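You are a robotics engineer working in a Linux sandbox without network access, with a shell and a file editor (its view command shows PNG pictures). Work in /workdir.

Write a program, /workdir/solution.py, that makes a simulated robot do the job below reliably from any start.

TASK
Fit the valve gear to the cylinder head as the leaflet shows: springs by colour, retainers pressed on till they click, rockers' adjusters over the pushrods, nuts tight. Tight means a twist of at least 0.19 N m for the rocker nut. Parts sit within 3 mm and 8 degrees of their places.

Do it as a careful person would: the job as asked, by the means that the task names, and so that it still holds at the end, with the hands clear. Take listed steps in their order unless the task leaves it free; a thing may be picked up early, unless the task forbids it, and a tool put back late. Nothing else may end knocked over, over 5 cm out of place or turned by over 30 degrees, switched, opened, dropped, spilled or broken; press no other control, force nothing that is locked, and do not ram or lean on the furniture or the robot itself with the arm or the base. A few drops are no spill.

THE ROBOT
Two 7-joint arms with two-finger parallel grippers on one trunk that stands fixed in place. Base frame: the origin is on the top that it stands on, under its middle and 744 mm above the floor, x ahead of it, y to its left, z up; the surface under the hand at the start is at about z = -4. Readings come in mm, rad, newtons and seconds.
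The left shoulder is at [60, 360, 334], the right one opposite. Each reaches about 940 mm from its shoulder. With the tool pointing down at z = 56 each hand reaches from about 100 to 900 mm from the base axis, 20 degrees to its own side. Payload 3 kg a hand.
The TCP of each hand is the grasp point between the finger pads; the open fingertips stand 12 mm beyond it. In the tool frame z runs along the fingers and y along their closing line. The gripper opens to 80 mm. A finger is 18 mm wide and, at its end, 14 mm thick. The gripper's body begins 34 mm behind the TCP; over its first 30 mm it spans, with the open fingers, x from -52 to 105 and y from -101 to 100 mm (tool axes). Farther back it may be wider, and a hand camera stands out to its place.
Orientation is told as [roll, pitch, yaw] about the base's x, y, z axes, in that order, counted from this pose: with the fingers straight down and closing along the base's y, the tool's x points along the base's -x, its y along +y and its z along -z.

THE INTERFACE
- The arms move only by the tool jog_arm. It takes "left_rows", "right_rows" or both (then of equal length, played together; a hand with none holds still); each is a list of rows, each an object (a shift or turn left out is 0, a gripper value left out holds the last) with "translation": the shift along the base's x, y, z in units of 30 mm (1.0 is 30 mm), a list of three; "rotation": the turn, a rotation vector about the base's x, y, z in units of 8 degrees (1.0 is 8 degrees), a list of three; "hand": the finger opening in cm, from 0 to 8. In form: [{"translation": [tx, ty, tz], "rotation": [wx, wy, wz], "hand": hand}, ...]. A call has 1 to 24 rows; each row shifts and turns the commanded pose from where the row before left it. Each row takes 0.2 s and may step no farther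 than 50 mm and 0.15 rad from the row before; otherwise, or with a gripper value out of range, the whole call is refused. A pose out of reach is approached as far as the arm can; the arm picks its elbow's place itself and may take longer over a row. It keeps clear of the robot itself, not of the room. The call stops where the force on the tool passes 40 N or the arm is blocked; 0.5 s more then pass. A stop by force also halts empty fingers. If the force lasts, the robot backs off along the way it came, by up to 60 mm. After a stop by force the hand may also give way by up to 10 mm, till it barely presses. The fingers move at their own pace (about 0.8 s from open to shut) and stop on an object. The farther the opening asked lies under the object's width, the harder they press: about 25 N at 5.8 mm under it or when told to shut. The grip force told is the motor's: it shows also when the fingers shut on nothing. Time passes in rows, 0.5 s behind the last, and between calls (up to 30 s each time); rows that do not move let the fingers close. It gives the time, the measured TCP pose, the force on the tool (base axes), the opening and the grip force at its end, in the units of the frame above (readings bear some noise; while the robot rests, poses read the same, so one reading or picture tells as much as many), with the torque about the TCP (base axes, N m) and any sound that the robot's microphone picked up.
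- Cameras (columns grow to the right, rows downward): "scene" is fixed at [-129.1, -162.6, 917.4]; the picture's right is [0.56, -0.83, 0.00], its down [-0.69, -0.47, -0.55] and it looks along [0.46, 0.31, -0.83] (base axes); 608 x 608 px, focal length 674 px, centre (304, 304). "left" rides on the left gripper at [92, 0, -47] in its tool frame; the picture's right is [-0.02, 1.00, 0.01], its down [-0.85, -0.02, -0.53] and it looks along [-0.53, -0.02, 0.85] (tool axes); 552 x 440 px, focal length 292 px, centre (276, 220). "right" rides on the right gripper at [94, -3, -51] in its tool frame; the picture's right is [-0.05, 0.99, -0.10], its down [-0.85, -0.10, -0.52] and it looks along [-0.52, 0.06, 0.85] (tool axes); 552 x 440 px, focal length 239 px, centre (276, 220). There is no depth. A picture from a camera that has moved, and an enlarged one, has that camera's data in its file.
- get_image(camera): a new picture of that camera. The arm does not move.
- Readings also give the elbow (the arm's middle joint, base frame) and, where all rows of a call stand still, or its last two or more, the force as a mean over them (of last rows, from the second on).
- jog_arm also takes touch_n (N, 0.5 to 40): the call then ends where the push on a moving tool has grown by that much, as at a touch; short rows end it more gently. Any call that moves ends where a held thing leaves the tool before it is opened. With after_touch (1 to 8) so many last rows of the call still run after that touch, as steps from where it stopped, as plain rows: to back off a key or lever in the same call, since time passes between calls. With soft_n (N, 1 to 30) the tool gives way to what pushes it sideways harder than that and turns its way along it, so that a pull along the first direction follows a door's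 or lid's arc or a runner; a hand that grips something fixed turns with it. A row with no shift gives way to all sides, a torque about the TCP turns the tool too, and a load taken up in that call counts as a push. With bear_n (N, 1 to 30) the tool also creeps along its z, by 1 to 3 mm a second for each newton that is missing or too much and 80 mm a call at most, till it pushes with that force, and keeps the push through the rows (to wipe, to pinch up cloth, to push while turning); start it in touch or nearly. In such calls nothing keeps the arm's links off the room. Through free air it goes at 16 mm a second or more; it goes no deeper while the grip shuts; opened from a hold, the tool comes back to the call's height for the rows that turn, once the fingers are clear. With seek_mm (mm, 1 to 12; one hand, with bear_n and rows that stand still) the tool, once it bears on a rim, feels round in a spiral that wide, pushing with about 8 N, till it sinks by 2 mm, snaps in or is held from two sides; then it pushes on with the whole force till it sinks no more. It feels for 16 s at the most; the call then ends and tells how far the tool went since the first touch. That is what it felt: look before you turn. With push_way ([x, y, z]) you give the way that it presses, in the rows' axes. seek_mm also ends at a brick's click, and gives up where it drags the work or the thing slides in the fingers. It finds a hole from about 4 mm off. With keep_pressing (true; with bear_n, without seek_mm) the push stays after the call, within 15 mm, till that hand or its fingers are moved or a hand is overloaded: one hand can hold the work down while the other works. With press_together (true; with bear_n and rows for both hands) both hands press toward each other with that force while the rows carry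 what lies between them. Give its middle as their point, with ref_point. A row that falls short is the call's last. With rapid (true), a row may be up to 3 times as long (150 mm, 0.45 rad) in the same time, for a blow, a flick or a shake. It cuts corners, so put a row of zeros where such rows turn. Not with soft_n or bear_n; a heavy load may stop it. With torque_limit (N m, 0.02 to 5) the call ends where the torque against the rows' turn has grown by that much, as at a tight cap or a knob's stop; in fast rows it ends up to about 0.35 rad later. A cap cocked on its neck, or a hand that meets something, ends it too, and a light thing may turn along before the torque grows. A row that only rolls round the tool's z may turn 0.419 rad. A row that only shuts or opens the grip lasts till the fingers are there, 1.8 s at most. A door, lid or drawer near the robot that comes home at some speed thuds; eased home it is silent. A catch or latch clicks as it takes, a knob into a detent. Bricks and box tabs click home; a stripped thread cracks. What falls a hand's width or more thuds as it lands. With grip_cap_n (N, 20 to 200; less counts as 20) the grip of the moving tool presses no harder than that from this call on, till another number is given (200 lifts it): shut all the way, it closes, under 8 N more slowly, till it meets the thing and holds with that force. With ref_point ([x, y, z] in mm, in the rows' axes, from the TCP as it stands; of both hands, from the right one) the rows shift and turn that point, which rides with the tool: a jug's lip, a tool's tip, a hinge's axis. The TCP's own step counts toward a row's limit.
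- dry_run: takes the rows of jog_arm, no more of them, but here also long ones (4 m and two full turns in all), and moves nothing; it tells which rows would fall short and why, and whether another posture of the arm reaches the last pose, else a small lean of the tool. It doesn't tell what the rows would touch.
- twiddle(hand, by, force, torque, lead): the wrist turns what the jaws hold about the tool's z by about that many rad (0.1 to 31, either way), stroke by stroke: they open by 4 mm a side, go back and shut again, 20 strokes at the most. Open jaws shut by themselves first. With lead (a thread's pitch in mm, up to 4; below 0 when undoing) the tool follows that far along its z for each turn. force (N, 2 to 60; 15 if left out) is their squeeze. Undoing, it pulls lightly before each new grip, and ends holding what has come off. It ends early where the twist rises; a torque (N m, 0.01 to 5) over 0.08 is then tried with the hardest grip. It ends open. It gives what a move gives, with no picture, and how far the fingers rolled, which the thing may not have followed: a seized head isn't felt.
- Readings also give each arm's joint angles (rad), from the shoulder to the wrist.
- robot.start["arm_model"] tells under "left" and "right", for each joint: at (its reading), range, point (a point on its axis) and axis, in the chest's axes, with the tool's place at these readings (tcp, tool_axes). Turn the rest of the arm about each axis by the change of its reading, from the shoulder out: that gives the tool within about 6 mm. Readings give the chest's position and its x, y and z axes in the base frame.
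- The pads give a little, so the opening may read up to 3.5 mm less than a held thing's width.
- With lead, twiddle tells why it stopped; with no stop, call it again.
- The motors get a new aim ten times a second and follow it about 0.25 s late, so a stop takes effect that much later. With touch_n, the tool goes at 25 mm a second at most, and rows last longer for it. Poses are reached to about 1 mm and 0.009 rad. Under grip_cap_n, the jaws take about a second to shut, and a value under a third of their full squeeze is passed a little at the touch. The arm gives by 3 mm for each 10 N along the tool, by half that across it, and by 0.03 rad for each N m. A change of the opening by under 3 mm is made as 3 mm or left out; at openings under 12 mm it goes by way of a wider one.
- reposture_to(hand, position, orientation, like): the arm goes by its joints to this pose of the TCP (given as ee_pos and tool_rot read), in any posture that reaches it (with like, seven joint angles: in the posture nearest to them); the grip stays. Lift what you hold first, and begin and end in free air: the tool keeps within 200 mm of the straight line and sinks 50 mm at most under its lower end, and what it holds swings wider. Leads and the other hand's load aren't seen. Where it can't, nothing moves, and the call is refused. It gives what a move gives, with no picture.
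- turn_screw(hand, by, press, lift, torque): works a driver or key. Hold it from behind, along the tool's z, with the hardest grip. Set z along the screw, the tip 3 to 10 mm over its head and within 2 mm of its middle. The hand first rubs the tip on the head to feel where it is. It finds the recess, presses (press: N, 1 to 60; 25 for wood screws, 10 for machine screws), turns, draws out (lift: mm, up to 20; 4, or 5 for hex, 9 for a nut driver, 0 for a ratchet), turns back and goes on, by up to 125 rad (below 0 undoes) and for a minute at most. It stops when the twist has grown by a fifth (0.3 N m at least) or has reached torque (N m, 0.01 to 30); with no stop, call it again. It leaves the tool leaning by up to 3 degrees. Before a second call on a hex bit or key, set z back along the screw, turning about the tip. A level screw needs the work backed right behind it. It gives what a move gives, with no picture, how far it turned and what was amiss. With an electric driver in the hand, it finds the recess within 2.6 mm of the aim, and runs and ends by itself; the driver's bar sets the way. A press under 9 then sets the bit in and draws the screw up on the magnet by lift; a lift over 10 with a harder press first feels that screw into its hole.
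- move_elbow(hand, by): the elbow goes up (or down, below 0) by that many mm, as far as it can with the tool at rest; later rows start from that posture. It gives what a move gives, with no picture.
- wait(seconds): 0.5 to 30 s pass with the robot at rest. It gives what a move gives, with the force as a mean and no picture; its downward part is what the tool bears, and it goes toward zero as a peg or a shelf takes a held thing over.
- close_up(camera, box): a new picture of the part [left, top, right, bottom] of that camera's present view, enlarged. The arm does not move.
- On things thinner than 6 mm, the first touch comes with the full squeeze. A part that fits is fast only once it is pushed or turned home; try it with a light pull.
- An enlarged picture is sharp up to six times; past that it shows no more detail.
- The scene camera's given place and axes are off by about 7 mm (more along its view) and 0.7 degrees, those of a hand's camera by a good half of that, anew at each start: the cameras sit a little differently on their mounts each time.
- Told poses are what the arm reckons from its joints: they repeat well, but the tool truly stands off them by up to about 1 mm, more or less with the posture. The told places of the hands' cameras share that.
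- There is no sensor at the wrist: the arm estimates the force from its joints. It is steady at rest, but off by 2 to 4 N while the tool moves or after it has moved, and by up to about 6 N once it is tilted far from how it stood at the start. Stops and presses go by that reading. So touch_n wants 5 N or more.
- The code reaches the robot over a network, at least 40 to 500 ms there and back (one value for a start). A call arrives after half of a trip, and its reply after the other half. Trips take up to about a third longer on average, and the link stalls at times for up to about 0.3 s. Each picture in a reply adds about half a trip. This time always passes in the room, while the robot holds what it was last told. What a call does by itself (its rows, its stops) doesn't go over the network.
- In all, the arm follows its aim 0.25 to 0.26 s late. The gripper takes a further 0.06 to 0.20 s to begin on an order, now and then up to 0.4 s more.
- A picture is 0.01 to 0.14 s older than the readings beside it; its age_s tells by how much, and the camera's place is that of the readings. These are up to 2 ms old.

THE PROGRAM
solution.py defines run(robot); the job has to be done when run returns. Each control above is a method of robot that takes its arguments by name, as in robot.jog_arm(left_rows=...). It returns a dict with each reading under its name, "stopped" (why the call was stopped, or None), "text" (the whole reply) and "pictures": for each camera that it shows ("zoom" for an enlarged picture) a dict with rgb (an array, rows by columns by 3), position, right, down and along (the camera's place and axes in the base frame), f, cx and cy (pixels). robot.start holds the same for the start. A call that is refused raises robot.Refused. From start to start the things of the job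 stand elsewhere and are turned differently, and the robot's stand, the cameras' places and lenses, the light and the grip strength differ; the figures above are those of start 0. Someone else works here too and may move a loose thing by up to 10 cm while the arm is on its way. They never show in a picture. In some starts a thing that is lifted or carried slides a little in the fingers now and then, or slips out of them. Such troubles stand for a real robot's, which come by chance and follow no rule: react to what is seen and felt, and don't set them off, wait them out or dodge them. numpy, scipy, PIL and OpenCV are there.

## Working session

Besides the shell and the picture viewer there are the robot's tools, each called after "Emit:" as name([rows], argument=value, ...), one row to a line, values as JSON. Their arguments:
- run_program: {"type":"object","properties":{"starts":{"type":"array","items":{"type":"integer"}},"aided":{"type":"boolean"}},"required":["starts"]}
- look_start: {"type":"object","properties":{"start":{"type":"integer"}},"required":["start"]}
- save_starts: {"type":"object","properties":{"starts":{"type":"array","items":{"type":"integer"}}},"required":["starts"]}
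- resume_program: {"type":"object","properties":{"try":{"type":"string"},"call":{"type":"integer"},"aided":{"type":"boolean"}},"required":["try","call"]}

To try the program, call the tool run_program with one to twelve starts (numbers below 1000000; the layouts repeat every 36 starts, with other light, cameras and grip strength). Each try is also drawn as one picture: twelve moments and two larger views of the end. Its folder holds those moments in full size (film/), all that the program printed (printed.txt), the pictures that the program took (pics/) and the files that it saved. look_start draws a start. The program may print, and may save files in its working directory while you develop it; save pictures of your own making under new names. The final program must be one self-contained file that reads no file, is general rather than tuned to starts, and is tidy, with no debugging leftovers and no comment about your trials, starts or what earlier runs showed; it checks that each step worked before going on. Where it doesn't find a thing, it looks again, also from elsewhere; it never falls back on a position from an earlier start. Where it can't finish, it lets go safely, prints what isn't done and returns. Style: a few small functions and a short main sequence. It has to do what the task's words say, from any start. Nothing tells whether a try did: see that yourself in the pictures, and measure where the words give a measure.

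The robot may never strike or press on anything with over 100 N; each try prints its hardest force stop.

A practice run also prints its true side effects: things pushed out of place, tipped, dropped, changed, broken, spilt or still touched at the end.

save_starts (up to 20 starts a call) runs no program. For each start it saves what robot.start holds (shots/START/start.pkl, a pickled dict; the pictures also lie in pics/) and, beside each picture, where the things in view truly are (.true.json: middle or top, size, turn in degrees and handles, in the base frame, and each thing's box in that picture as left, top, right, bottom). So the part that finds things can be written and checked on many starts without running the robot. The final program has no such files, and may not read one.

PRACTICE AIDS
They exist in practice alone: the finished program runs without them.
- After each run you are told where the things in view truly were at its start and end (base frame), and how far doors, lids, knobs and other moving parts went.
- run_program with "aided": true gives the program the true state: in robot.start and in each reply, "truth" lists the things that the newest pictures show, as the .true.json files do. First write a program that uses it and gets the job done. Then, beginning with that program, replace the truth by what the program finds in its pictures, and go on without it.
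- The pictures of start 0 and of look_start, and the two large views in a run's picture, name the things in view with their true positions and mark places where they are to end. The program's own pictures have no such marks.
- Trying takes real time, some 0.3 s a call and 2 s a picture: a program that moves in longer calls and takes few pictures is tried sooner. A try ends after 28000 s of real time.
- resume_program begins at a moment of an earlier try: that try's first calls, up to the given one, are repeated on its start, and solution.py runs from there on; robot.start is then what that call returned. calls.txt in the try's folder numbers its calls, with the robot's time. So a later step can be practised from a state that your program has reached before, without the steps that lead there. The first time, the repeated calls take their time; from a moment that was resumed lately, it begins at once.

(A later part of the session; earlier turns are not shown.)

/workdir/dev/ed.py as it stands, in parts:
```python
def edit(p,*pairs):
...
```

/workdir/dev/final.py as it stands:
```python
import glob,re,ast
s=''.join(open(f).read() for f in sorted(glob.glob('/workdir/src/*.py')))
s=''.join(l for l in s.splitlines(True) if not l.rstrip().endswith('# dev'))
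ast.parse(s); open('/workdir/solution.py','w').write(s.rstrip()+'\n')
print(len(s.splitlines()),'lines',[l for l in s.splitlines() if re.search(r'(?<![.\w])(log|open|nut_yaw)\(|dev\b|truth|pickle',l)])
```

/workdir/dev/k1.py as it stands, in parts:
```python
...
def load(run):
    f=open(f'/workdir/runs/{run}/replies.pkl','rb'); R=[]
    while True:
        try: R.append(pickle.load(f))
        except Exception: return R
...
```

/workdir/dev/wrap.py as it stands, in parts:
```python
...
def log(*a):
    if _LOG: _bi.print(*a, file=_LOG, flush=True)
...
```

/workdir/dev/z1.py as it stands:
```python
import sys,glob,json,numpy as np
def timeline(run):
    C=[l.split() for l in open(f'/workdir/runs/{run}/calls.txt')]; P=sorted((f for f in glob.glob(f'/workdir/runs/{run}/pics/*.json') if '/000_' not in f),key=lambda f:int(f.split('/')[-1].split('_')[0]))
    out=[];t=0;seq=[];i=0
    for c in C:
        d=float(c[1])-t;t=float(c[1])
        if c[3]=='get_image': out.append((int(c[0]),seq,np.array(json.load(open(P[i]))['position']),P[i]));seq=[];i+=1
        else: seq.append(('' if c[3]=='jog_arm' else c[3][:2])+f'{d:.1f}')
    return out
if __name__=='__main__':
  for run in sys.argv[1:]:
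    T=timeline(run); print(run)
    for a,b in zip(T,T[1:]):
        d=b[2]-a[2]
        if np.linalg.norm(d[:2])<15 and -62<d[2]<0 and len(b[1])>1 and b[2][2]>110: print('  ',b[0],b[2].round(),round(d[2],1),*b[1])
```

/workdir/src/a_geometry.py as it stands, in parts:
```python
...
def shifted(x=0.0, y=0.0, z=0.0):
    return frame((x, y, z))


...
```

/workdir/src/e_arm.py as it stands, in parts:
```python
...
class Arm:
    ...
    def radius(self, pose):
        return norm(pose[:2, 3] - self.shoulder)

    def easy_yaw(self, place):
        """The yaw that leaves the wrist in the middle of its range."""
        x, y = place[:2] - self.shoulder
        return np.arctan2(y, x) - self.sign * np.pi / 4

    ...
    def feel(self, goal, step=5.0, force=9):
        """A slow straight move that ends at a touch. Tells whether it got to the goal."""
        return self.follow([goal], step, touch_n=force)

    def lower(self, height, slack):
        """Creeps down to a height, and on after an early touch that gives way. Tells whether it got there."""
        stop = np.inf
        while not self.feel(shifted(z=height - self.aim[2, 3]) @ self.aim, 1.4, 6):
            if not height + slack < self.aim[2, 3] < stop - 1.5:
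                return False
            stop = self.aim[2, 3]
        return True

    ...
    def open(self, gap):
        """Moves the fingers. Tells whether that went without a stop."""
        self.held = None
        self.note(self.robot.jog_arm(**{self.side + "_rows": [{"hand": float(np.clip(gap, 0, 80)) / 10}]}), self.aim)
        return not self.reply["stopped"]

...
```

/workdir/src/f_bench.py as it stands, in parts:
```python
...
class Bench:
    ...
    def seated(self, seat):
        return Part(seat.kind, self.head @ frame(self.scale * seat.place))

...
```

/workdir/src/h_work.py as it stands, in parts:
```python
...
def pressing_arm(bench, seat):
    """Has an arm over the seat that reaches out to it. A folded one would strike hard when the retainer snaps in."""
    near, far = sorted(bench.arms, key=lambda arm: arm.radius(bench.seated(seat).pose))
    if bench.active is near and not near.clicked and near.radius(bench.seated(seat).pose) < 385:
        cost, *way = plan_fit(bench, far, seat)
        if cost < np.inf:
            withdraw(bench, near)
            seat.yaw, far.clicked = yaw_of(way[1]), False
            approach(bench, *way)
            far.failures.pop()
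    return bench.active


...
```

```bash
cd /workdir; cat > dev/z6.py <<'E'
import glob,re,numpy as np
for f in sorted(glob.glob('/workdir/runs/04[0-9]*/log.txt')):
    L=open(f,errors='ignore').read().split('===== ')
    for s in L:
        if s.startswith('nut'):
            tw=re.findall(r'^twist (.*)$',s,re.M)
            m=re.findall(r"jog (\w) t=\S+ \{'torque_limit.*?\} \[(\S+), (\S+),",s)
            if len(tw)>1 and m:
                r=np.hypot(float(m[0][1])-60,float(m[0][2])-(360 if m[0][0]=='l' else -360))
                F=[float(x) for x in re.findall(r" F\[\S+ \S+ (\S+)\]",s)]
                print(round(r),f.split('/')[3],s[:5],tw[0],''.join('S' if t[0]=='S' else t[0] if t[0]=='W' else '.' for t in tw[1:]),max(F),re.findall(r'limit at (\d+)',s))
E
python3 dev/z6.py | sort -n | head -30
```

```text
321 042_start64 nut 4 W101 S.SS 27.5 []
325 044_start39 nut 2 W101 S....S...S 27.1 ['42', '59']
333 041_start36 nut 4 W011 ....SS.S 29.6 []
337 041_start38 nut 3 W011 ..S....S.... 29.0 []
337 041_start43 nut 4 W011 ............ 28.8 []
344 046_start51 nut 4 W011 .S..S..S 24.7 []
347 046_start56 nut 3 W011 ....S....S.S 27.2 ['40']
354 044_start53 nut 1 W110 .....S...... 29.5 []
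356 041_start41 nut 2 W101 ..S.SS 25.1 []
361 046_start55 nut 1 W011 ....S...S.S 28.1 []
370 047_start59 nut 2 W001 .....S..S..S 24.5 []
373 044_start39 nut 3 W011 S...S....S 27.2 []
426 046_start55 nut 3 W011 ...S.....SS 29.9 []
431 044_start52 nut 4 W011 ............ 29.8 ['40']
436 047_start57 nut 2 W110 S.S..S 30.5 []
472 046_start51 nut 2 W011 .S..S......S 25.5 []
486 044_start65 nut 1 W110 .......SSS 23.6 []
499 042_start71 nut 4 W101 SS.S 27.0 []
504 046_start42 nut 2 W011 .......S.S.S 23.4 []
513 046_start45 nut 2 W011 ...........S 26.1 []
514 044_start65 nut 3 W101 ..........S. 26.0 []
588 041_start36 nut 3 W010 ....S....... 26.5 []
614 041_start43 nut 3 W001 ............ 23.3 []
668 044_start53 nut 4 W001 ............ 23.9 []
678 041_start36 nut 1 W101 S....SS 21.3 []
703 041_start43 nut 1 W011 ....S....S.. 20.8 []
```

```bash
cd /workdir; for f in runs/041_start43 runs/044_start52 runs/044_start53 runs/046_start45 runs/046_start40 runs/046_start50; do awk '/^===== nut/{printf "\n%s %s: ",$2,$3} /^NUT/{printf "%s%s ",$2,$3} /^twist W/{printf "%s ",$2} /^twist S/{printf "S "}' $f/log.txt | sed 's/\.0//g' | cut -c1-220; done
```

```text
nut 1:  W011      S      S    
nut 2: (114,-3) W111 (114,-7) 
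nut 3:  W001              
nut 4:  W011              

nut 1: (111,60) W111 (111,53) 
nut 2:  W111  
nut 3:  W111  
nut 4:  W011              

nut 1:  W110       S        
nut 2:  W111  
nut 3: (122,-20) W111 (122,-28) 
nut 4:  W001              

nut 1:  W111  
nut 2: (127,131) W011 (127,124) (127,124) (127,123) (127,123) (127,122) (127,122) (127,122) (127,122) (127,122) (127,122) (127,122) (127,122) S (127,122) 
nut 3:  W111  
nut 4:  W111  

nut 1:  W111  
nut 2:  W111  
nut 3:  W111  
nut 4: awk: fatal: cannot open file `runs/046_start50/log.txt' for reading: No such file or directory
```

```bash
cd /workdir/dev; python3 - <<'E'
from ed import edit
edit('e_arm.py',("""        stop = np.inf
        while not self.feel(shifted(z=height - self.aim[2, 3]) @ self.aim, 1.4, 6):
""","""        stop, step = np.inf, 0.8 if self.is_folded(self.aim) else 1.2
        while not self.feel(shifted(z=height - self.aim[2, 3]) @ self.aim, step, 6):
"""),("""    def easy_yaw(self, place):
""","""    def is_folded(self, pose):
        \"\"\"Near its shoulder an arm is stiff, and meets things harder than when it reaches out.\"\"\"
        return self.radius(pose) < 385

    def easy_yaw(self, place):
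"""))
edit('h_work.py',("near.radius(bench.seated(seat).pose) < 385:","near.is_folded(bench.seated(seat).pose):"))
E
cd ..; python3 dev/mk.py; python3 dev/final.py; ls runs | grep '^04' | sed 's/.*start//' | awk '{c[$1%36]++} END{for(i=0;i<36;i++) printf "%d:%d ",i,c[i]}'; echo
wc -l solution.py; grep -c "log(" solution.py; grep -n "[^.]log(" solution.py
```

```text
LINT name nut_yaw
LINT global grind_tight nut_yaw
LINT global tighten nut_yaw
1875 lines ['    def open(self, gap):']
0:1 1:0 2:1 3:1 4:1 5:1 6:1 7:1 8:0 9:1 10:5 11:1 12:0 13:1 14:2 15:1 16:2 17:1 18:1 19:1 20:1 21:1 22:1 23:2 24:1 25:0 26:0 27:1 28:2 29:2 30:1 31:1 32:1 33:1 34:1 35:2 
1875 solution.py
2
```

Emit:
run_program(starts=[109,110,113,116,120,127,133,134,139,141])

```text
start 109: the program ran to its end; ended at 3116 s after 1356 calls; force stops 0; side effects: none; picture: runs/059_start109/film.png
truly, at the start (base frame, mm): cylinder head middle [298.0, 130.0, 64.0], turned -92.0 degrees; red valve spring middle [367.0, 331.0, 22.0], turned 103.0 degrees; pushrod middle [418.0, 289.0, 44.0], turned 63.0 degrees; rocker arm middle [175.0, 109.0, 5.0], turned 3.0 degrees; blue valve spring middle [381.0, 445.0, 22.0], turned 144.0 degrees; pushrod middle [422.0, 340.0, 44.0], turned 93.0 degrees; rocker arm middle [406.0, 149.0, 16.0], turned -4.0 degrees; blue valve spring middle [333.0, 310.0, 22.0], turned -49.0 degrees; pushrod middle [425.0, 391.0, 44.0], turned 159.0 degrees; rocker arm middle [305.0, -121.0, 16.0], turned 159.0 degrees; red valve spring middle [322.0, 382.0, 22.0], turned -19.0 degrees; pushrod middle [429.0, 443.0, 44.0], turned -97.0 degrees; spring retainer middle [171.0, 431.0, -2.0], turned 125.0 degrees; rocker nut middle [248.0, -33.0, 13.0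], turned -160.0 degrees; spring retainer middle [261.0, 404.0, 9.0], turned 119.0 degrees; rocker nut middle [223.0, -102.0, 13.0], turned -41.0 degrees
truly, at the end (base frame, mm): cylinder head middle [300.0, 133.0, 64.0], turned -92.0 degrees; red valve spring middle [269.0, 213.0, 69.0], turned 91.0 degrees; pushrod middle [334.0, 211.0, 63.0], turned -170.0 degrees; rocker arm middle [295.0, 53.0, 104.0], turned -92.0 degrees; blue valve spring middle [264.0, 107.0, 69.0], turned 170.0 degrees; pushrod middle [327.0, 51.0, 63.0], turned -42.0 degrees; rocker arm middle [301.0, 213.0, 104.0], turned -93.0 degrees; blue valve spring middle [266.0, 161.0, 69.0], turned -74.0 degrees; pushrod middle [330.0, 105.0, 63.0], turned 45.0 degrees; rocker arm middle [299.0, 159.0, 104.0], turned -93.0 degrees; red valve spring middle [261.0, 54.0, 69.0], turned -40.0 degrees; pushrod middle [332.0, 158.0, 63.0], turned 157.0 degrees; rocker arm middle [297.0, 106.0, 104.0], turned -92.0 degrees; spring retainer middle [262.0, 54.0, 91.0], turned 121.0 degrees; rocker nut middle [301.0, 213.0, 120.0], turned 116.0 degrees; spring retainer middle [264.0, 107.0, 91.0], turned -119.0 degrees
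Trying again, as the fingers met something.
Trying again, as the fingers met something.
Trying again, as the fingers met something.
Trying again, as the fingers met something.
Trying again, as the grip missed.
Trying again, as the fingers met something.

start 110: the program ran to its end; ended at 3863 s after 1541 calls; force stops 1, the hardest at 53 N; side effects: none; picture: runs/059_start110/film.png
truly, at the start (base frame, mm): cylinder head middle [287.0, 134.0, 70.0], turned -91.0 degrees; red valve spring middle [310.0, 309.0, 28.0], turned 1.0 degrees; pushrod middle [404.0, 359.0, 50.0], turned 33.0 degrees; blue valve spring middle [313.0, 508.0, 28.0], turned -68.0 degrees; pushrod middle [391.0, 408.0, 50.0], turned -177.0 degrees; rocker arm middle [352.0, -102.0, 22.0], turned -75.0 degrees; blue valve spring middle [311.0, 362.0, 28.0], turned 151.0 degrees; pushrod middle [377.0, 457.0, 50.0], turned 176.0 degrees; rocker arm middle [382.0, -48.0, 22.0], turned -66.0 degrees; red valve spring middle [306.0, 433.0, 28.0], turned -59.0 degrees; pushrod middle [364.0, 507.0, 50.0], turned 13.0 degrees; rocker arm middle [198.0, -244.0, 22.0], turned 66.0 degrees; spring retainer middle [193.0, 529.0, 15.0], turned 88.0 degrees; rocker nut middle [290.0, -69.0, 20.0], turned -40.0 degrees; spring retainer middle [180.0, 446.0, 15.0], turned 55.0 degrees; spring retainer middle [211.0, 392.0, 15.0], turned -3.0 degrees
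truly, at the end (base frame, mm): cylinder head middle [287.0, 136.0, 70.0], turned -91.0 degrees; red valve spring middle [254.0, 216.0, 75.0], turned -36.0 degrees; pushrod middle [318.0, 109.0, 69.0], turned -104.0 degrees; rocker arm middle [285.0, 56.0, 110.0], turned -91.0 degrees; blue valve spring middle [253.0, 109.0, 75.0], turned -41.0 degrees; pushrod middle [319.0, 162.0, 69.0], turned 53.0 degrees; rocker arm middle [285.0, 163.0, 110.0], turned -91.0 degrees; blue valve spring middle [253.0, 163.0, 75.0], turned -45.0 degrees; pushrod middle [318.0, 56.0, 69.0], turned 22.0 degrees; rocker arm middle [286.0, 216.0, 110.0], turned -91.0 degrees; red valve spring middle [252.0, 56.0, 75.0], turned -77.0 degrees; pushrod middle [320.0, 215.0, 69.0], turned 78.0 degrees; rocker arm middle [285.0, 109.0, 110.0], turned -91.0 degrees; spring retainer middle [254.0, 163.0, 97.0], turned -113.0 degrees; rocker nut middle [287.0, 216.0, 126.0], turned -58.0 degrees; spring retainer middle [252.0, 57.0, 97.0], turned 69.0 degrees
Trying again, as the part was not where it had been seen.
Trying again, as the part was not where it had been seen.
Trying again, as no free way was found.

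start 113: the program ran to its end; ended at 2254 s after 1060 calls; force stops 0; side effects: none; picture: runs/059_start113/film.png
truly, at the start (base frame, mm): cylinder head middle [341.0, 120.0, 71.0], turned -102.0 degrees; red valve spring middle [437.0, 381.0, 27.0], turned -4.0 degrees; pushrod middle [483.0, 261.0, 51.0], turned -35.0 degrees; rocker arm middle [165.0, -100.0, 11.0], turned 121.0 degrees; blue valve spring middle [434.0, 281.0, 27.0], turned -123.0 degrees; pushrod middle [493.0, 314.0, 51.0], turned -165.0 degrees; rocker arm middle [449.0, -9.0, 21.0], turned 170.0 degrees; blue valve spring middle [390.0, 367.0, 27.0], turned 65.0 degrees; pushrod middle [502.0, 367.0, 51.0], turned -135.0 degrees; rocker arm middle [226.0, -283.0, 10.0], turned 67.0 degrees; red valve spring middle [458.0, 447.0, 27.0], turned 35.0 degrees; pushrod middle [511.0, 420.0, 51.0], turned -18.0 degrees; rocker arm middle [347.0, -275.0, 21.0], turned 23.0 degrees; spring retainer middle [361.0, 485.0, 14.0], turned -86.0 degrees; rocker nut middle [218.0, -73.0, 19.0], turned -115.0 degrees; spring retainer middle [378.0, 414.0, 14.0], turned -88.0 degrees
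truly, at the end (base frame, mm): cylinder head middle [341.0, 120.0, 71.0], turned -102.0 degrees; red valve spring middle [288.0, 46.0, 77.0], turned 10.0 degrees; pushrod middle [391.0, 195.0, 70.0], turned -124.0 degrees; rocker arm middle [322.0, 39.0, 114.0], turned -102.0 degrees; blue valve spring middle [300.0, 101.0, 77.0], turned -153.0 degrees; rocker arm middle [333.0, 93.0, 114.0], turned -103.0 degrees; blue valve spring middle [312.0, 155.0, 77.0], turned 65.0 degrees; pushrod middle [355.0, 31.0, 70.0], turned 76.0 degrees; rocker arm middle [346.0, 147.0, 114.0], turned -103.0 degrees; red valve spring middle [324.0, 210.0, 77.0], turned 168.0 degrees; pushrod middle [367.0, 86.0, 70.0], turned -144.0 degrees; rocker arm middle [358.0, 202.0, 114.0], turned -103.0 degrees; spring retainer middle [312.0, 155.0, 100.0], turned -75.0 degrees; rocker nut middle [358.0, 202.0, 131.0], turned 110.0 degrees; spring retainer middle [300.0, 100.0, 100.0], turned -95.0 degrees; rocker nut middle [346.0, 148.0, 131.0], turned 0.0 degrees

start 116: the program ran to its end; ended at 2184 s after 1026 calls; force stops 1, the hardest at 56 N; side effects: none; picture: runs/059_start116/film.png
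truly, at the start (base frame, mm): cylinder head middle [296.0, 40.0, 73.0], turned -94.0 degrees; red valve spring middle [373.0, 227.0, 29.0], turned 178.0 degrees; pushrod middle [454.0, 222.0, 53.0], turned -38.0 degrees; rocker arm middle [195.0, -22.0, 24.0], turned 143.0 degrees; blue valve spring middle [354.0, 302.0, 29.0], turned -22.0 degrees; pushrod middle [445.0, 275.0, 53.0], turned -170.0 degrees; rocker arm middle [178.0, -237.0, 24.0], turned -57.0 degrees; blue valve spring middle [345.0, 256.0, 29.0], turned 148.0 degrees; pushrod middle [437.0, 328.0, 53.0], turned -89.0 degrees; rocker arm middle [367.0, -150.0, 24.0], turned -106.0 degrees; red valve spring middle [350.0, 393.0, 29.0], turned -143.0 degrees; pushrod middle [428.0, 380.0, 53.0], turned 154.0 degrees; rocker arm middle [335.0, -342.0, 24.0], turned -177.0 degrees; spring retainer middle [273.0, 395.0, 16.0], turned -16.0 degrees; rocker nut middle [199.0, -85.0, 21.0], turned 38.0 degrees; spring retainer middle [289.0, 343.0, 16.0], turned 165.0 degrees
truly, at the end (base frame, mm): cylinder head middle [297.0, 40.0, 73.0], turned -94.0 degrees; red valve spring middle [267.0, 125.0, 78.0], turned -178.0 degrees; pushrod middle [323.0, -45.0, 72.0], turned -173.0 degrees; rocker arm middle [290.0, -42.0, 115.0], turned -94.0 degrees; blue valve spring middle [259.0, 15.0, 78.0], turned -46.0 degrees; pushrod middle [335.0, 121.0, 72.0], turned 61.0 degrees; rocker arm middle [293.0, 13.0, 115.0], turned -94.0 degrees; blue valve spring middle [262.0, 70.0, 78.0], turned 103.0 degrees; pushrod middle [331.0, 66.0, 72.0], turned 137.0 degrees; rocker arm middle [300.0, 123.0, 115.0], turned -94.0 degrees; red valve spring middle [255.0, -41.0, 78.0], turned -169.0 degrees; rocker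 arm middle [296.0, 68.0, 115.0], turned -94.0 degrees; spring retainer middle [255.0, -41.0, 102.0], turned -33.0 degrees; rocker nut middle [293.0, 12.0, 132.0], turned -116.0 degrees; spring retainer middle [263.0, 70.0, 102.0], turned 43.0 degrees; rocker nut middle [297.0, 68.0, 132.0], turned -16.0 degrees

start 120: the program ran to its end; ended at 2659 s after 1099 calls; force stops 0; side effects: none; picture: runs/059_start120/film.png
truly, at the start (base frame, mm): cylinder head middle [330.0, 59.0, 61.0], turned -92.0 degrees; red valve spring middle [410.0, 272.0, 20.0], turned -59.0 degrees; pushrod middle [432.0, 216.0, 42.0], turned 4.0 degrees; rocker arm middle [342.0, -162.0, 14.0], turned -14.0 degrees; blue valve spring middle [434.0, 412.0, 20.0], turned -121.0 degrees; pushrod middle [453.0, 262.0, 42.0], turned 167.0 degrees; rocker arm middle [195.0, 21.0, 3.0], turned -164.0 degrees; blue valve spring middle [404.0, 319.0, 20.0], turned -108.0 degrees; pushrod middle [473.0, 309.0, 42.0], turned 83.0 degrees; rocker arm middle [396.0, -238.0, 14.0], turned -121.0 degrees; red valve spring middle [360.0, 219.0, 20.0], turned 148.0 degrees; pushrod middle [494.0, 355.0, 42.0], turned 42.0 degrees; rocker arm middle [157.0, -252.0, 3.0], turned -163.0 degrees; rocker nut middle [227.0, -43.0, 12.0], turned -113.0 degrees; spring retainer middle [283.0, 338.0, 7.0], turned 52.0 degrees; rocker nut middle [233.0, -161.0, 12.0], turned 152.0 degrees
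truly, at the end (base frame, mm): cylinder head middle [331.0, 59.0, 61.0], turned -92.0 degrees; red valve spring middle [300.0, 139.0, 66.0], turned -33.0 degrees; rocker arm middle [330.0, 85.0, 101.0], turned -92.0 degrees; blue valve spring middle [296.0, 33.0, 66.0], turned -123.0 degrees; pushrod middle [363.0, 84.0, 60.0], turned -106.0 degrees; rocker arm middle [329.0, 32.0, 101.0], turned -93.0 degrees; blue valve spring middle [298.0, 86.0, 66.0], turned -75.0 degrees; pushrod middle [361.0, 31.0, 60.0], turned -2.0 degrees; rocker arm middle [331.0, 138.0, 101.0], turned -92.0 degrees; red valve spring middle [294.0, -19.0, 66.0], turned -85.0 degrees; rocker arm middle [327.0, -20.0, 101.0], turned -92.0 degrees; spring retainer middle [300.0, 139.0, 89.0], turned 41.0 degrees; rocker nut middle [327.0, -21.0, 117.0], turned 36.0 degrees; spring retainer middle [296.0, 33.0, 89.0], turned -51.0 degrees; rocker nut middle [332.0, 138.0, 117.0], turned 4.0 degrees; spring retainer middle [298.0, 86.0, 89.0], turned -118.0 degrees
Trying again, as stopped in row 1 (left hand): the held thing left the tool; the commanded pose is now the measured one.
Trying again, as the fingers met something.
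Trying again, as the fingers met something.

start 127: the program ran to its end; ended at 2635 s after 1144 calls; force stops 1, the hardest at 40 N; side effects: none; picture: runs/059_start127/film.png
truly, at the start (base frame, mm): cylinder head middle [312.0, 39.0, 65.0], turned -98.0 degrees; red valve spring middle [370.0, 251.0, 27.0], turned 124.0 degrees; pushrod middle [415.0, 236.0, 48.0], turned 131.0 degrees; rocker arm middle [418.0, -3.0, 22.0], turned -104.0 degrees; blue valve spring middle [384.0, 344.0, 27.0], turned 147.0 degrees; pushrod middle [441.0, 275.0, 48.0], turned 101.0 degrees; rocker arm middle [379.0, -211.0, 22.0], turned 97.0 degrees; blue valve spring middle [414.0, 402.0, 27.0], turned -165.0 degrees; pushrod middle [468.0, 314.0, 48.0], turned 157.0 degrees; rocker arm middle [304.0, -350.0, 22.0], turned -51.0 degrees; red valve spring middle [350.0, 176.0, 27.0], turned -115.0 degrees; pushrod middle [494.0, 352.0, 48.0], turned 49.0 degrees; rocker arm middle [439.0, -342.0, 12.0], turned 86.0 degrees; spring retainer middle [270.0, 419.0, 15.0], turned -14.0 degrees; rocker nut middle [198.0, -83.0, 19.0], turned -147.0 degrees; spring retainer middle [310.0, 366.0, 15.0], turned -67.0 degrees
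truly, at the end (base frame, mm): cylinder head middle [314.0, 37.0, 65.0], turned -98.0 degrees; red valve spring middle [293.0, 115.0, 70.0], turned 150.0 degrees; pushrod middle [346.0, 57.0, 65.0], turned 155.0 degrees; rocker arm middle [316.0, 62.0, 103.0], turned -98.0 degrees; blue valve spring middle [279.0, 17.0, 70.0], turned -175.0 degrees; pushrod middle [353.0, 106.0, 65.0], turned 14.0 degrees; rocker arm middle [322.0, 110.0, 103.0], turned -99.0 degrees; blue valve spring middle [287.0, 66.0, 70.0], turned -90.0 degrees; pushrod middle [332.0, -39.0, 65.0], turned 20.0 degrees; rocker arm middle [310.0, 14.0, 103.0], turned -99.0 degrees; red valve spring middle [272.0, -31.0, 70.0], turned -18.0 degrees; pushrod middle [339.0, 9.0, 65.0], turned -35.0 degrees; rocker arm middle [301.0, -35.0, 103.0], turned -98.0 degrees; spring retainer middle [272.0, -31.0, 91.0], turned 85.0 degrees; rocker nut middle [309.0, 13.0, 117.0], turned 129.0 degrees; spring retainer middle [279.0, 18.0, 91.0], turned 91.0 degrees
Trying again, as stopped in row 7 (left hand): the held thing left the tool; the commanded pose is now the measured one.
Trying again, as the part slipped out of the fingers.

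start 133: the program ran to its end; ended at 3137 s after 1367 calls; force stops 0; side effects: none; picture: runs/059_start133/film.png
truly, at the start (base frame, mm): cylinder head middle [317.0, 237.0, 72.0], turned -93.0 degrees; red valve spring middle [351.0, 401.0, 28.0], turned -162.0 degrees; pushrod middle [450.0, 382.0, 51.0], turned 40.0 degrees; rocker arm middle [384.0, 68.0, 22.0], turned 92.0 degrees; blue valve spring middle [391.0, 592.0, 28.0], turned 96.0 degrees; pushrod middle [449.0, 436.0, 51.0], turned 15.0 degrees; rocker arm middle [357.0, -162.0, 16.0], turned -157.0 degrees; blue valve spring middle [363.0, 511.0, 28.0], turned 161.0 degrees; pushrod middle [448.0, 490.0, 51.0], turned -150.0 degrees; rocker arm middle [205.0, 1.0, 22.0], turned -27.0 degrees; red valve spring middle [390.0, 442.0, 28.0], turned -80.0 degrees; pushrod middle [447.0, 543.0, 51.0], turned 179.0 degrees; rocker arm middle [438.0, -55.0, 22.0], turned 100.0 degrees; spring retainer middle [292.0, 590.0, 14.0], turned -155.0 degrees; rocker nut middle [227.0, 102.0, 19.0], turned 31.0 degrees; spring retainer middle [320.0, 554.0, 14.0], turned -111.0 degrees
truly, at the end (base frame, mm): cylinder head middle [318.0, 238.0, 72.0], turned -93.0 degrees; red valve spring middle [277.0, 156.0, 77.0], turned 168.0 degrees; pushrod middle [349.0, 208.0, 71.0], turned -118.0 degrees; rocker arm middle [311.0, 154.0, 114.0], turned -93.0 degrees; blue valve spring middle [283.0, 268.0, 77.0], turned -80.0 degrees; pushrod middle [355.0, 320.0, 71.0], turned 88.0 degrees; rocker arm middle [314.0, 210.0, 114.0], turned -94.0 degrees; blue valve spring middle [280.0, 211.0, 77.0], turned 9.0 degrees; pushrod middle [352.0, 264.0, 71.0], turned -85.0 degrees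; rocker arm middle [316.0, 266.0, 114.0], turned -93.0 degrees; red valve spring middle [286.0, 324.0, 77.0], turned 111.0 degrees; pushrod middle [346.0, 153.0, 71.0], turned 14.0 degrees; rocker arm middle [321.0, 322.0, 114.0], turned -93.0 degrees; spring retainer middle [286.0, 323.0, 101.0], turned 94.0 degrees; rocker nut middle [315.0, 210.0, 131.0], turned -164.0 degrees; spring retainer middle [283.0, 267.0, 101.0], turned 71.0 degrees

start 134: the program ran to its end; ended at 2476 s after 1182 calls; force stops 0; side effects: none; picture: runs/059_start134/film.png
truly, at the start (base frame, mm): cylinder head middle [323.0, -125.0, 62.0], turned -161.0 degrees; red valve spring middle [330.0, 200.0, 21.0], turned 179.0 degrees; pushrod middle [385.0, 167.0, 43.0], turned 173.0 degrees; rocker arm middle [521.0, -361.0, 6.0], turned -179.0 degrees; blue valve spring middle [310.0, 48.0, 21.0], turned 98.0 degrees; pushrod middle [396.0, 118.0, 43.0], turned -177.0 degrees; rocker arm middle [392.0, -258.0, 15.0], turned -163.0 degrees; blue valve spring middle [337.0, 1.0, 21.0], turned -150.0 degrees; pushrod middle [407.0, 68.0, 43.0], turned -80.0 degrees; rocker arm middle [252.0, -313.0, 15.0], turned 17.0 degrees; red valve spring middle [304.0, 138.0, 21.0], turned -120.0 degrees; pushrod middle [417.0, 19.0, 43.0], turned 86.0 degrees; rocker arm middle [244.0, -560.0, 4.0], turned -107.0 degrees; rocker nut middle [273.0, -252.0, 13.0], turned 3.0 degrees; spring retainer middle [286.0, 97.0, 8.0], turned 93.0 degrees; rocker nut middle [326.0, -392.0, 13.0], turned -179.0 degrees
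truly, at the end (base frame, mm): cylinder head middle [324.0, -126.0, 62.0], turned -161.0 degrees; red valve spring middle [238.0, -119.0, 67.0], turned -177.0 degrees; pushrod middle [359.0, -147.0, 61.0], turned 177.0 degrees; rocker arm middle [249.0, -149.0, 102.0], turned -162.0 degrees; blue valve spring middle [337.0, -85.0, 67.0], turned 48.0 degrees; pushrod middle [309.0, -164.0, 61.0], turned 178.0 degrees; rocker arm middle [398.0, -99.0, 102.0], turned -161.0 degrees; blue valve spring middle [288.0, -102.0, 67.0], turned -109.0 degrees; pushrod middle [408.0, -130.0, 61.0], turned -110.0 degrees; rocker arm middle [298.0, -132.0, 102.0], turned -161.0 degrees; red valve spring middle [387.0, -68.0, 67.0], turned -148.0 degrees; pushrod middle [259.0, -181.0, 61.0], turned -46.0 degrees; rocker arm middle [348.0, -117.0, 102.0], turned -161.0 degrees; spring retainer middle [238.0, -120.0, 89.0], turned 147.0 degrees; rocker nut middle [348.0, -116.0, 118.0], turned 106.0 degrees; spring retainer middle [288.0, -103.0, 89.0], turned 39.0 degrees

start 139: the program ran to its end; ended at 3619 s after 1567 calls; force stops 9, the hardest at 113 N; side effects: none; picture: runs/059_start139/film.png
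truly, at the start (base frame, mm): cylinder head middle [339.0, -179.0, 64.0], turned -75.0 degrees; red valve spring middle [347.0, -4.0, 26.0], turned -75.0 degrees; pushrod middle [423.0, 36.0, 46.0], turned -143.0 degrees; rocker arm middle [533.0, -572.0, 9.0], turned 105.0 degrees; blue valve spring middle [293.0, 168.0, 26.0], turned -98.0 degrees; pushrod middle [409.0, 80.0, 46.0], turned -155.0 degrees; rocker arm middle [506.0, -497.0, 20.0], turned -134.0 degrees; blue valve spring middle [327.0, 73.0, 26.0], turned -99.0 degrees; pushrod middle [394.0, 124.0, 46.0], turned 162.0 degrees; rocker arm middle [245.0, -363.0, 9.0], turned 32.0 degrees; red valve spring middle [359.0, 45.0, 26.0], turned -137.0 degrees; pushrod middle [379.0, 168.0, 46.0], turned -169.0 degrees; rocker arm middle [223.0, -283.0, 8.0], turned 157.0 degrees; spring retainer middle [104.0, 203.0, 3.0], turned 62.0 degrees; rocker nut middle [373.0, -350.0, 18.0], turned -6.0 degrees; spring retainer middle [182.0, 111.0, 14.0], turned 21.0 degrees
truly, at the end (base frame, mm): cylinder head middle [342.0, -178.0, 64.0], turned -75.0 degrees; red valve spring middle [292.0, -116.0, 68.0], turned 40.0 degrees; pushrod middle [350.0, -101.0, 63.0], turned 94.0 degrees; rocker arm middle [347.0, -202.0, 100.0], turned -76.0 degrees; blue valve spring middle [318.0, -210.0, 68.0], turned -44.0 degrees; pushrod middle [363.0, -147.0, 63.0], turned 109.0 degrees; rocker arm middle [321.0, -109.0, 100.0], turned -75.0 degrees; blue valve spring middle [305.0, -163.0, 68.0], turned -81.0 degrees; pushrod middle [375.0, -194.0, 63.0], turned 76.0 degrees; rocker arm middle [334.0, -155.0, 100.0], turned -74.0 degrees; red valve spring middle [331.0, -256.0, 68.0], turned -135.0 degrees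; pushrod middle [388.0, -241.0, 63.0], turned 122.0 degrees; rocker arm middle [359.0, -249.0, 100.0], turned -75.0 degrees; spring retainer middle [331.0, -256.0, 89.0], turned 137.0 degrees; rocker nut middle [334.0, -155.0, 115.0], turned 122.0 degrees; spring retainer middle [305.0, -163.0, 89.0], turned -65.0 degrees
Trying again, as stopped in row 6 (right hand): the held thing left the tool; the commanded pose is now the measured one.
Trying again, as the fingers met something.
Trying again, as the fingers met something.
Trying again, as the fingers met something.
Trying again, as the fingers met something.
Trying again, as the fingers met something.
Trying again, as the fingers met something.
Trying again, as the fingers met something.
Trying again, as the fingers met something.
Trying again, as the part slipped out of the fingers.
Trying again, as the fingers met something.
Trying again, as the fingers met something.
Trying again, as the fingers met something.
Trying again, as stopped in row 20 (right hand): the held thing left the tool; the commanded pose is now the measured one.
Trying again, as the place was out of reach.
Trying again, as the part slipped out of the fingers.
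Trying again, as stopped in row 3 (right hand): the held thing left the tool; the commanded pose is now the measured one.
Trying again, as the fingers met something.
Trying again, as the fingers met something.
Trying again, as the fingers met something.
Trying again, as stopped in row 4 (right hand): the held thing left the tool; the commanded pose is now the measured one.

start 141: the program ran to its end; ended at 2419 s after 1181 calls; force stops 0; side effects: none; picture: runs/059_start141/film.png
truly, at the start (base frame, mm): cylinder head middle [305.0, -106.0, 62.0], turned -87.0 degrees; red valve spring middle [288.0, 99.0, 20.0], turned 13.0 degrees; pushrod middle [398.0, 61.0, 42.0], turned -91.0 degrees; rocker arm middle [520.0, -349.0, 4.0], turned -101.0 degrees; blue valve spring middle [282.0, 216.0, 20.0], turned -77.0 degrees; pushrod middle [388.0, 112.0, 42.0], turned 82.0 degrees; rocker arm middle [220.0, -384.0, 2.0], turned -17.0 degrees; blue valve spring middle [320.0, 72.0, 20.0], turned -117.0 degrees; pushrod middle [379.0, 162.0, 42.0], turned 3.0 degrees; rocker arm middle [383.0, -419.0, 14.0], turned 80.0 degrees; red valve spring middle [288.0, 167.0, 20.0], turned -64.0 degrees; pushrod middle [369.0, 212.0, 42.0], turned 84.0 degrees; rocker arm middle [471.0, -443.0, 14.0], turned 134.0 degrees; spring retainer middle [99.0, 185.0, -5.0], turned 110.0 degrees; rocker nut middle [239.0, -272.0, 12.0], turned -170.0 degrees; spring retainer middle [223.0, 164.0, 7.0], turned 74.0 degrees
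truly, at the end (base frame, mm): cylinder head middle [305.0, -106.0, 62.0], turned -87.0 degrees; red valve spring middle [267.0, -29.0, 67.0], turned 49.0 degrees; rocker arm middle [305.0, -132.0, 102.0], turned -87.0 degrees; blue valve spring middle [273.0, -135.0, 67.0], turned 168.0 degrees; pushrod middle [335.0, -78.0, 61.0], turned -14.0 degrees; rocker arm middle [308.0, -186.0, 102.0], turned -88.0 degrees; blue valve spring middle [270.0, -82.0, 67.0], turned -141.0 degrees; pushrod middle [338.0, -131.0, 61.0], turned 82.0 degrees; rocker arm middle [303.0, -79.0, 102.0], turned -87.0 degrees; red valve spring middle [275.0, -188.0, 67.0], turned -38.0 degrees; rocker arm middle [300.0, -26.0, 102.0], turned -87.0 degrees; spring retainer middle [276.0, -188.0, 89.0], turned -118.0 degrees; rocker nut middle [302.0, -80.0, 118.0], turned -17.0 degrees; spring retainer middle [270.0, -82.0, 89.0], turned -40.0 degrees; spring retainer middle [273.0, -135.0, 89.0], turned -146.0 degrees; rocker nut middle [308.0, -186.0, 118.0], turned -11.0 degrees
Trying again, as stopped in row 2 (left hand): the held thing left the tool; the commanded pose is now the measured one.
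Trying again, as stopped in row 15 (left hand): the held thing left the tool; the commanded pose is now the measured one.
Trying again, as the part slipped out of the fingers.
Trying again, as stopped in row 3 (right hand): the held thing left the tool; the commanded pose is now the measured one.
```

```bash
cd /workdir; cp solution.py dev/final_v2.py; cp -r src dev/src_bak9; ls runs/059_start109/film; python3 -c "
import cv2; print(cv2.imread('runs/059_start109/film.png').shape)
import glob
for f in sorted(glob.glob('runs/059_start109/film/*'))[-3:]: print(f, cv2.imread(f).shape)"
```

```text
00_0s.png
01_51s.png
02_173s.png
03_275s.png
04_431s.png
05_668s.png
06_1027s.png
07_1287s.png
08_1585s.png
09_1951s.png
10_2691s.png
11_3116s.png
(1000, 1280, 3)
runs/059_start109/film/09_1951s.png (400, 640, 3)
runs/059_start109/film/10_2691s.png (400, 640, 3)
runs/059_start109/film/11_3116s.png (400, 640, 3)
```

Emit:
save_starts(starts=[109,110,113,116,120,127,133,134,139,141])

```text
shots/109: start.pkl, pics/000_scene.true.json, pics/000_right.true.json, pics/000_left.true.json
shots/110: start.pkl, pics/000_scene.true.json, pics/000_right.true.json, pics/000_left.true.json
shots/113: start.pkl, pics/000_scene.true.json, pics/000_right.true.json, pics/000_left.true.json
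shots/116: start.pkl, pics/000_scene.true.json, pics/000_right.true.json, pics/000_left.true.json
shots/120: start.pkl, pics/000_scene.true.json, pics/000_right.true.json, pics/000_left.true.json
shots/127: start.pkl, pics/000_scene.true.json, pics/000_right.true.json, pics/000_left.true.json
shots/133: start.pkl, pics/000_scene.true.json, pics/000_right.true.json, pics/000_left.true.json
shots/134: start.pkl, pics/000_scene.true.json, pics/000_right.true.json, pics/000_left.true.json
shots/139: start.pkl, pics/000_scene.true.json, pics/000_right.true.json, pics/000_left.true.json
shots/141: start.pkl, pics/000_scene.true.json, pics/000_right.true.json, pics/000_left.true.json
```

View /workdir/runs/059_start139/film.png

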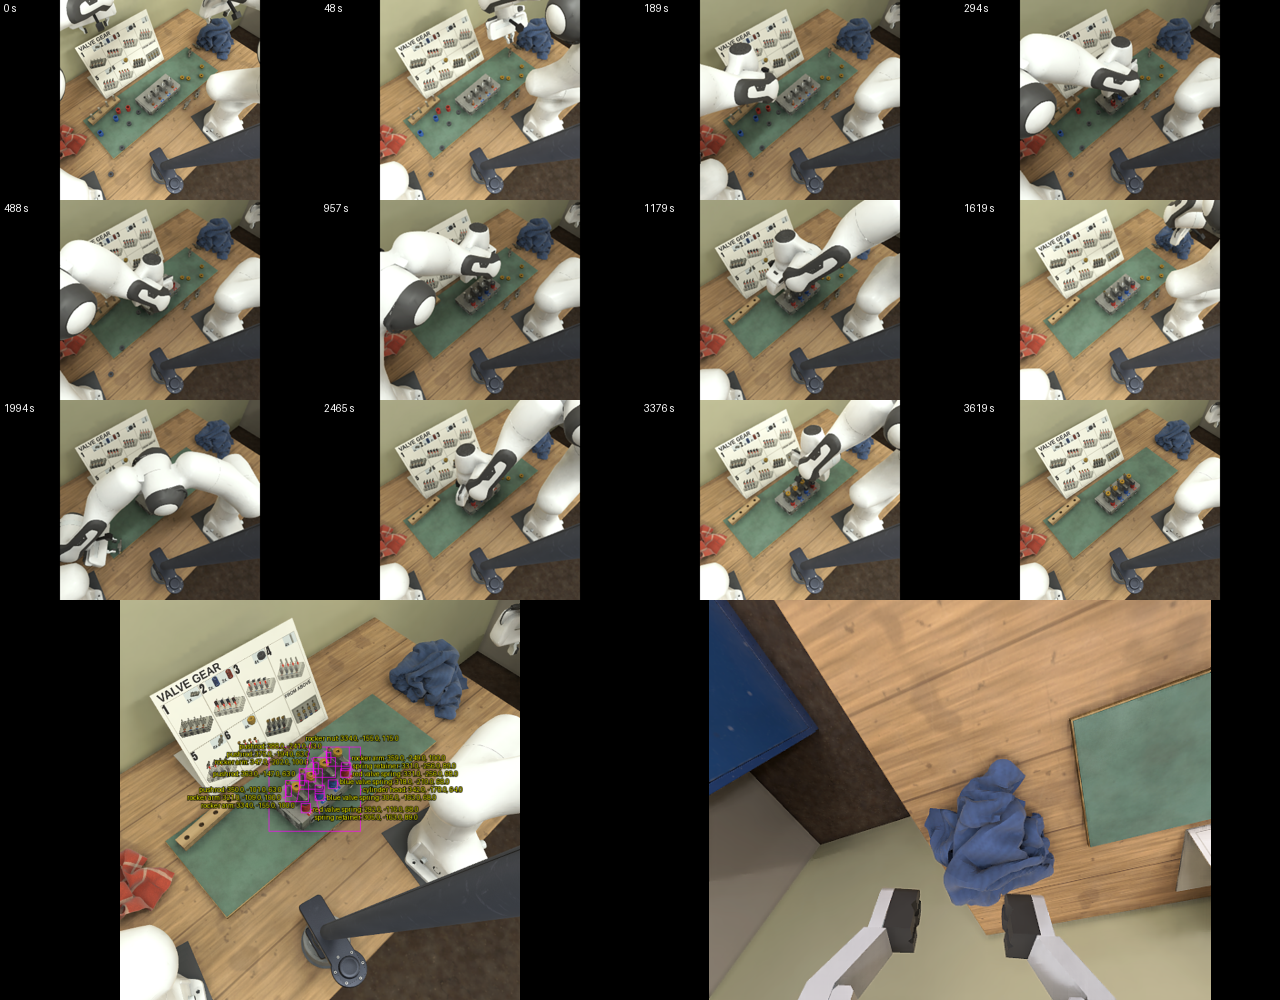

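```bash
cd /workdir; cat > dev/z7.py <<'E'
import sys,cv2,json,pickle,glob,numpy as np
from z1 import timeline
ims=[]
for d in sorted(glob.glob(f'/workdir/runs/{sys.argv[1]}_*')):
    r=d.split('/')[-1]; T=timeline(r); im=cv2.imread(T[-1][3][:-4]+'png')[40:420,56:496]; im=cv2.resize(im,(352,304)); cv2.putText(im,r[9:],(5,20),0,.7,(0,0,255),2); ims.append(im)
ims+=[ims[0]*0]*(-len(ims)%4)
cv2.imwrite('/workdir/view/a.png',np.vstack([np.hstack(ims[i:i+4]) for i in range(0,len(ims),4)]))
E
python3 dev/z7.py 059; cat > dev/z8.py <<'E'
import sys,json,pickle,numpy as np
from z1 import timeline
from scipy.spatial.transform import Rotation as Ro
def cam(p):
    T=np.eye(4);T[:3,3]=p['position'];T[:3,:3]=Ro.from_matrix(np.c_[p['right'],p['down'],p['along']]).as_matrix();return T
def hands(run):
    st=pickle.load(open(f'/workdir/shots/{run.split("start")[1]}/start.pkl','rb'));M={}
    for s in('left','right'):
        H=np.eye(4);H[:3,3]=st[s+'_ee_pos'];H[:3,:3]=Ro.from_euler('xyz',st[s+'_tool_rot']).as_matrix();M[s]=np.linalg.inv(cam(st['pictures'][s]))@H
    return [(n,seq,s[0],cam(json.load(open(f)))@M[s],f) for n,seq,p,f in timeline(run) for s in ['left' if 'left' in f else 'right']]
if __name__=='__main__':
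  for run in sys.argv[1:]:
    T=hands(run); print(run)
    for a,b in zip(T,T[1:]):
        H=a[3]
        if H[2,3]<85: print(a[0],a[4].split('/')[-1][:4],a[2],*H[:3,3].round().astype(int),'ypr',*Ro.from_matrix(H[:3,:3]).as_euler('ZYX').round(1),'|',*b[1][:9])
E
python3 dev/z8.py 059_start139
```

```text
059_start139
87 108_ l 346 -3 74 ypr -1.7 0.0 0.0 | 1.4 2.7 1.7 1.3 1.5 1.8
106 130_ l 289 -117 84 ypr 0.3 -0.0 0.0 | 1.3 1.3 1.7 0.9
120 145_ l 326 74 72 ypr -0.0 -0.0 0.0 | 1.2 2.7 1.7 1.3 1.5 1.8
137 164_ l 302 -164 84 ypr 0.3 0.0 0.0 | 1.3 1.3 1.7 0.9
151 180_ l 292 168 73 ypr -0.7 0.1 0.0 | 1.4 2.7 2.1 1.4 1.5 1.5
168 198_ l 315 -210 84 ypr 0.3 0.1 -0.0 | 1.8 1.3 1.7 1.0
182 213_ l 358 45 74 ypr 0.2 0.0 0.0 | 1.6 2.7 1.7 1.3 1.5 1.5
199 232_ l 327 -257 84 ypr 0.3 -0.0 0.0 | 1.2 1.4 1.8 1.0
213 247_ l 274 29 53 ypr -1.8 0.0 -0.0 | 1.2 2.7 1.7 1.4 1.5 1.5
253 290_ r 181 111 54 ypr 2.0 0.0 0.0 | 1.1 2.8 1.7 1.3 1.5 2.6
299 339_ l 307 -39 53 ypr -1.5 0.0 -0.0 | 1.2 2.7 1.7 1.1 1.5 1.9
336 378_ l 104 200 44 ypr -1.0 0.7 -0.0 | 1.1 2.8 1.9 1.1 1.5 3.1
352 395_ l 238 24 67 ypr -1.6 0.7 -0.0 | 1.7
362 405_ l 239 41 52 ypr -1.8 0.0 -0.0 | 1.2 2.7 2.1 1.1 1.6 1.5
576 627_ r 505 -495 60 ypr -0.8 -0.0 0.0 | 1.5 2.8 1.7 1.1 1.5 1.8 0.9 1.3
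595 646_ r 504 -497 59 ypr 2.4 0.0 -0.0 | 1.5 2.7 1.7 1.3 1.5 2.3
629 681_ r 533 -571 49 ypr 0.3 0.0 0.0 | 1.5 2.7 2.0 2.0 1.9 2.3 3.1 0.9 dr0.2
642 695_ r 531 -571 50 ypr 0.3 -0.0 0.0 | 1.5 2.7 2.0 2.2 2.7 2.3 5.2 0.9 dr0.3
655 708_ r 531 -572 49 ypr 0.3 -0.1 0.0 | 1.5 2.7 2.1 1.7 2.0 2.3 5.7 3.3 re1.3
670 724_ r 529 -557 47 ypr 1.8 0.7 -0.0 | 1.4 3.0 1.4 1.7 1.9 2.5 6.4 3.3 dr0.2
683 737_ r 537 -570 46 ypr 0.3 0.7 -0.0 | 1.5 3.0 1.9 1.6 1.7 2.7 5.1 0.9 dr0.3
696 751_ r 534 -571 47 ypr 0.3 -0.0 -0.0 | 1.4 2.7 1.9 1.8 2.0 2.3 6.5 3.4 re1.3
711 766_ r 529 -556 45 ypr -1.2 -0.1 -0.0 | 1.3 2.7 1.5 1.5 1.8 2.4 7.6 3.3 re1.3
725 780_ r 540 -571 47 ypr 0.3 0.8 0.0 | 1.6 2.7 1.4 1.7 1.9 2.7 7.8 3.4 dr0.3
738 794_ r 530 -558 48 ypr 1.9 0.7 0.1 | 1.7 3.1 1.6 1.9 1.7 1.2 1.1 1.4 2.7
757 813_ r 529 -554 48 ypr -1.2 -0.3 -0.0 | 1.5 3.0 1.4 1.4 1.9 2.4 7.8 3.3 re1.3
771 828_ r 536 -571 49 ypr 0.4 0.1 0.0 | 1.6 2.7 2.0 2.0 1.7 2.3 7.5 1.0 dr0.2
784 841_ r 539 -570 47 ypr 0.4 0.7 -0.0 | 1.5 2.7 2.0 1.8 1.9 2.5 7.8 2.9 re1.4
799 857_ r 246 -366 57 ypr -1.0 0.8 -0.0 | 1.4 2.7 2.1 1.3 1.5 3.2
815 873_ r 249 83 58 ypr 1.6 -0.0 0.0 | 1.4 2.7 1.7 1.1 1.6 1.9
847 906_ r 537 -570 49 ypr 0.4 -0.0 -0.0 | 1.5 2.9 1.8 1.1 1.5 2.5
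891 951_ l 224 -281 58 ypr 0.4 0.5 -0.0 | 1.7 2.7 1.8 1.5 1.0 1.3 1.5 3.1
909 970_ l 263 52 79 ypr -0.5 0.9 -0.0 | 1.7
919 980_ l 235 69 69 ypr -0.5 -0.0 -0.0 | 1.7 2.8 2.0 1.4 0.9 1.3 1.4 1.6
942 1003 r 235 66 67 ypr -0.5 -0.0 0.1 | 1.4 2.7 1.9 1.1 1.3 1.5 1.7
959 1021 r 213 155 69 ypr 1.0 1.0 0.0 | 1.6
969 1031 r 191 118 68 ypr 1.0 -0.0 -0.0 | 1.5 2.7 2.1 0.9 1.1 1.5 1.9
992 1054 r 317 -435 60 ypr -1.3 0.8 -0.0 | 1.5 3.0 1.2 1.6 1.9 2.7 5.0 0.9 dr0.2
1005 1067 r 316 -437 60 ypr -1.4 0.4 -0.2 | 1.6 2.7 1.4 1.5 1.9 2.1 6.0 5.5 0.9
1019 1082 r 310 -408 59 ypr 1.9 0.7 0.1 | 1.6 2.9 1.4 1.3 1.9 2.6 5.0 5.6 0.9
1033 1096 r 309 -406 60 ypr -1.3 0.1 -0.0 | 1.5 2.8 2.1 1.1 1.5 2.4
1054 1117 r 514 -481 72 ypr 1.6 0.2 0.0 | 1.7
1065 1129 r 514 -469 60 ypr 0.0 -0.0 0.0 | 1.5 2.8 1.7 1.3 1.5 2.5
1098 1162 r 382 -494 60 ypr 0.1 -0.0 0.0 | 1.2 2.7 2.1 1.3 1.5 1.5
1177 1243 r 373 -350 61 ypr 1.3 0.0 -0.0 | 1.2 2.8 2.1 1.3 1.5 1.4 1.3 1.0
1193 1259 r 411 -353 61 ypr 1.6 0.0 -0.0 | 1.4 2.8 2.1 1.1 1.5 1.7
1336 1405 r 351 -377 61 ypr -0.3 0.1 0.0 | 1.2 2.7 2.1 1.4 1.5 1.7
1460 1531 r 329 -451 60 ypr -0.1 0.1 0.0 | 1.3 2.7 2.2 1.1 1.5 1.7
```

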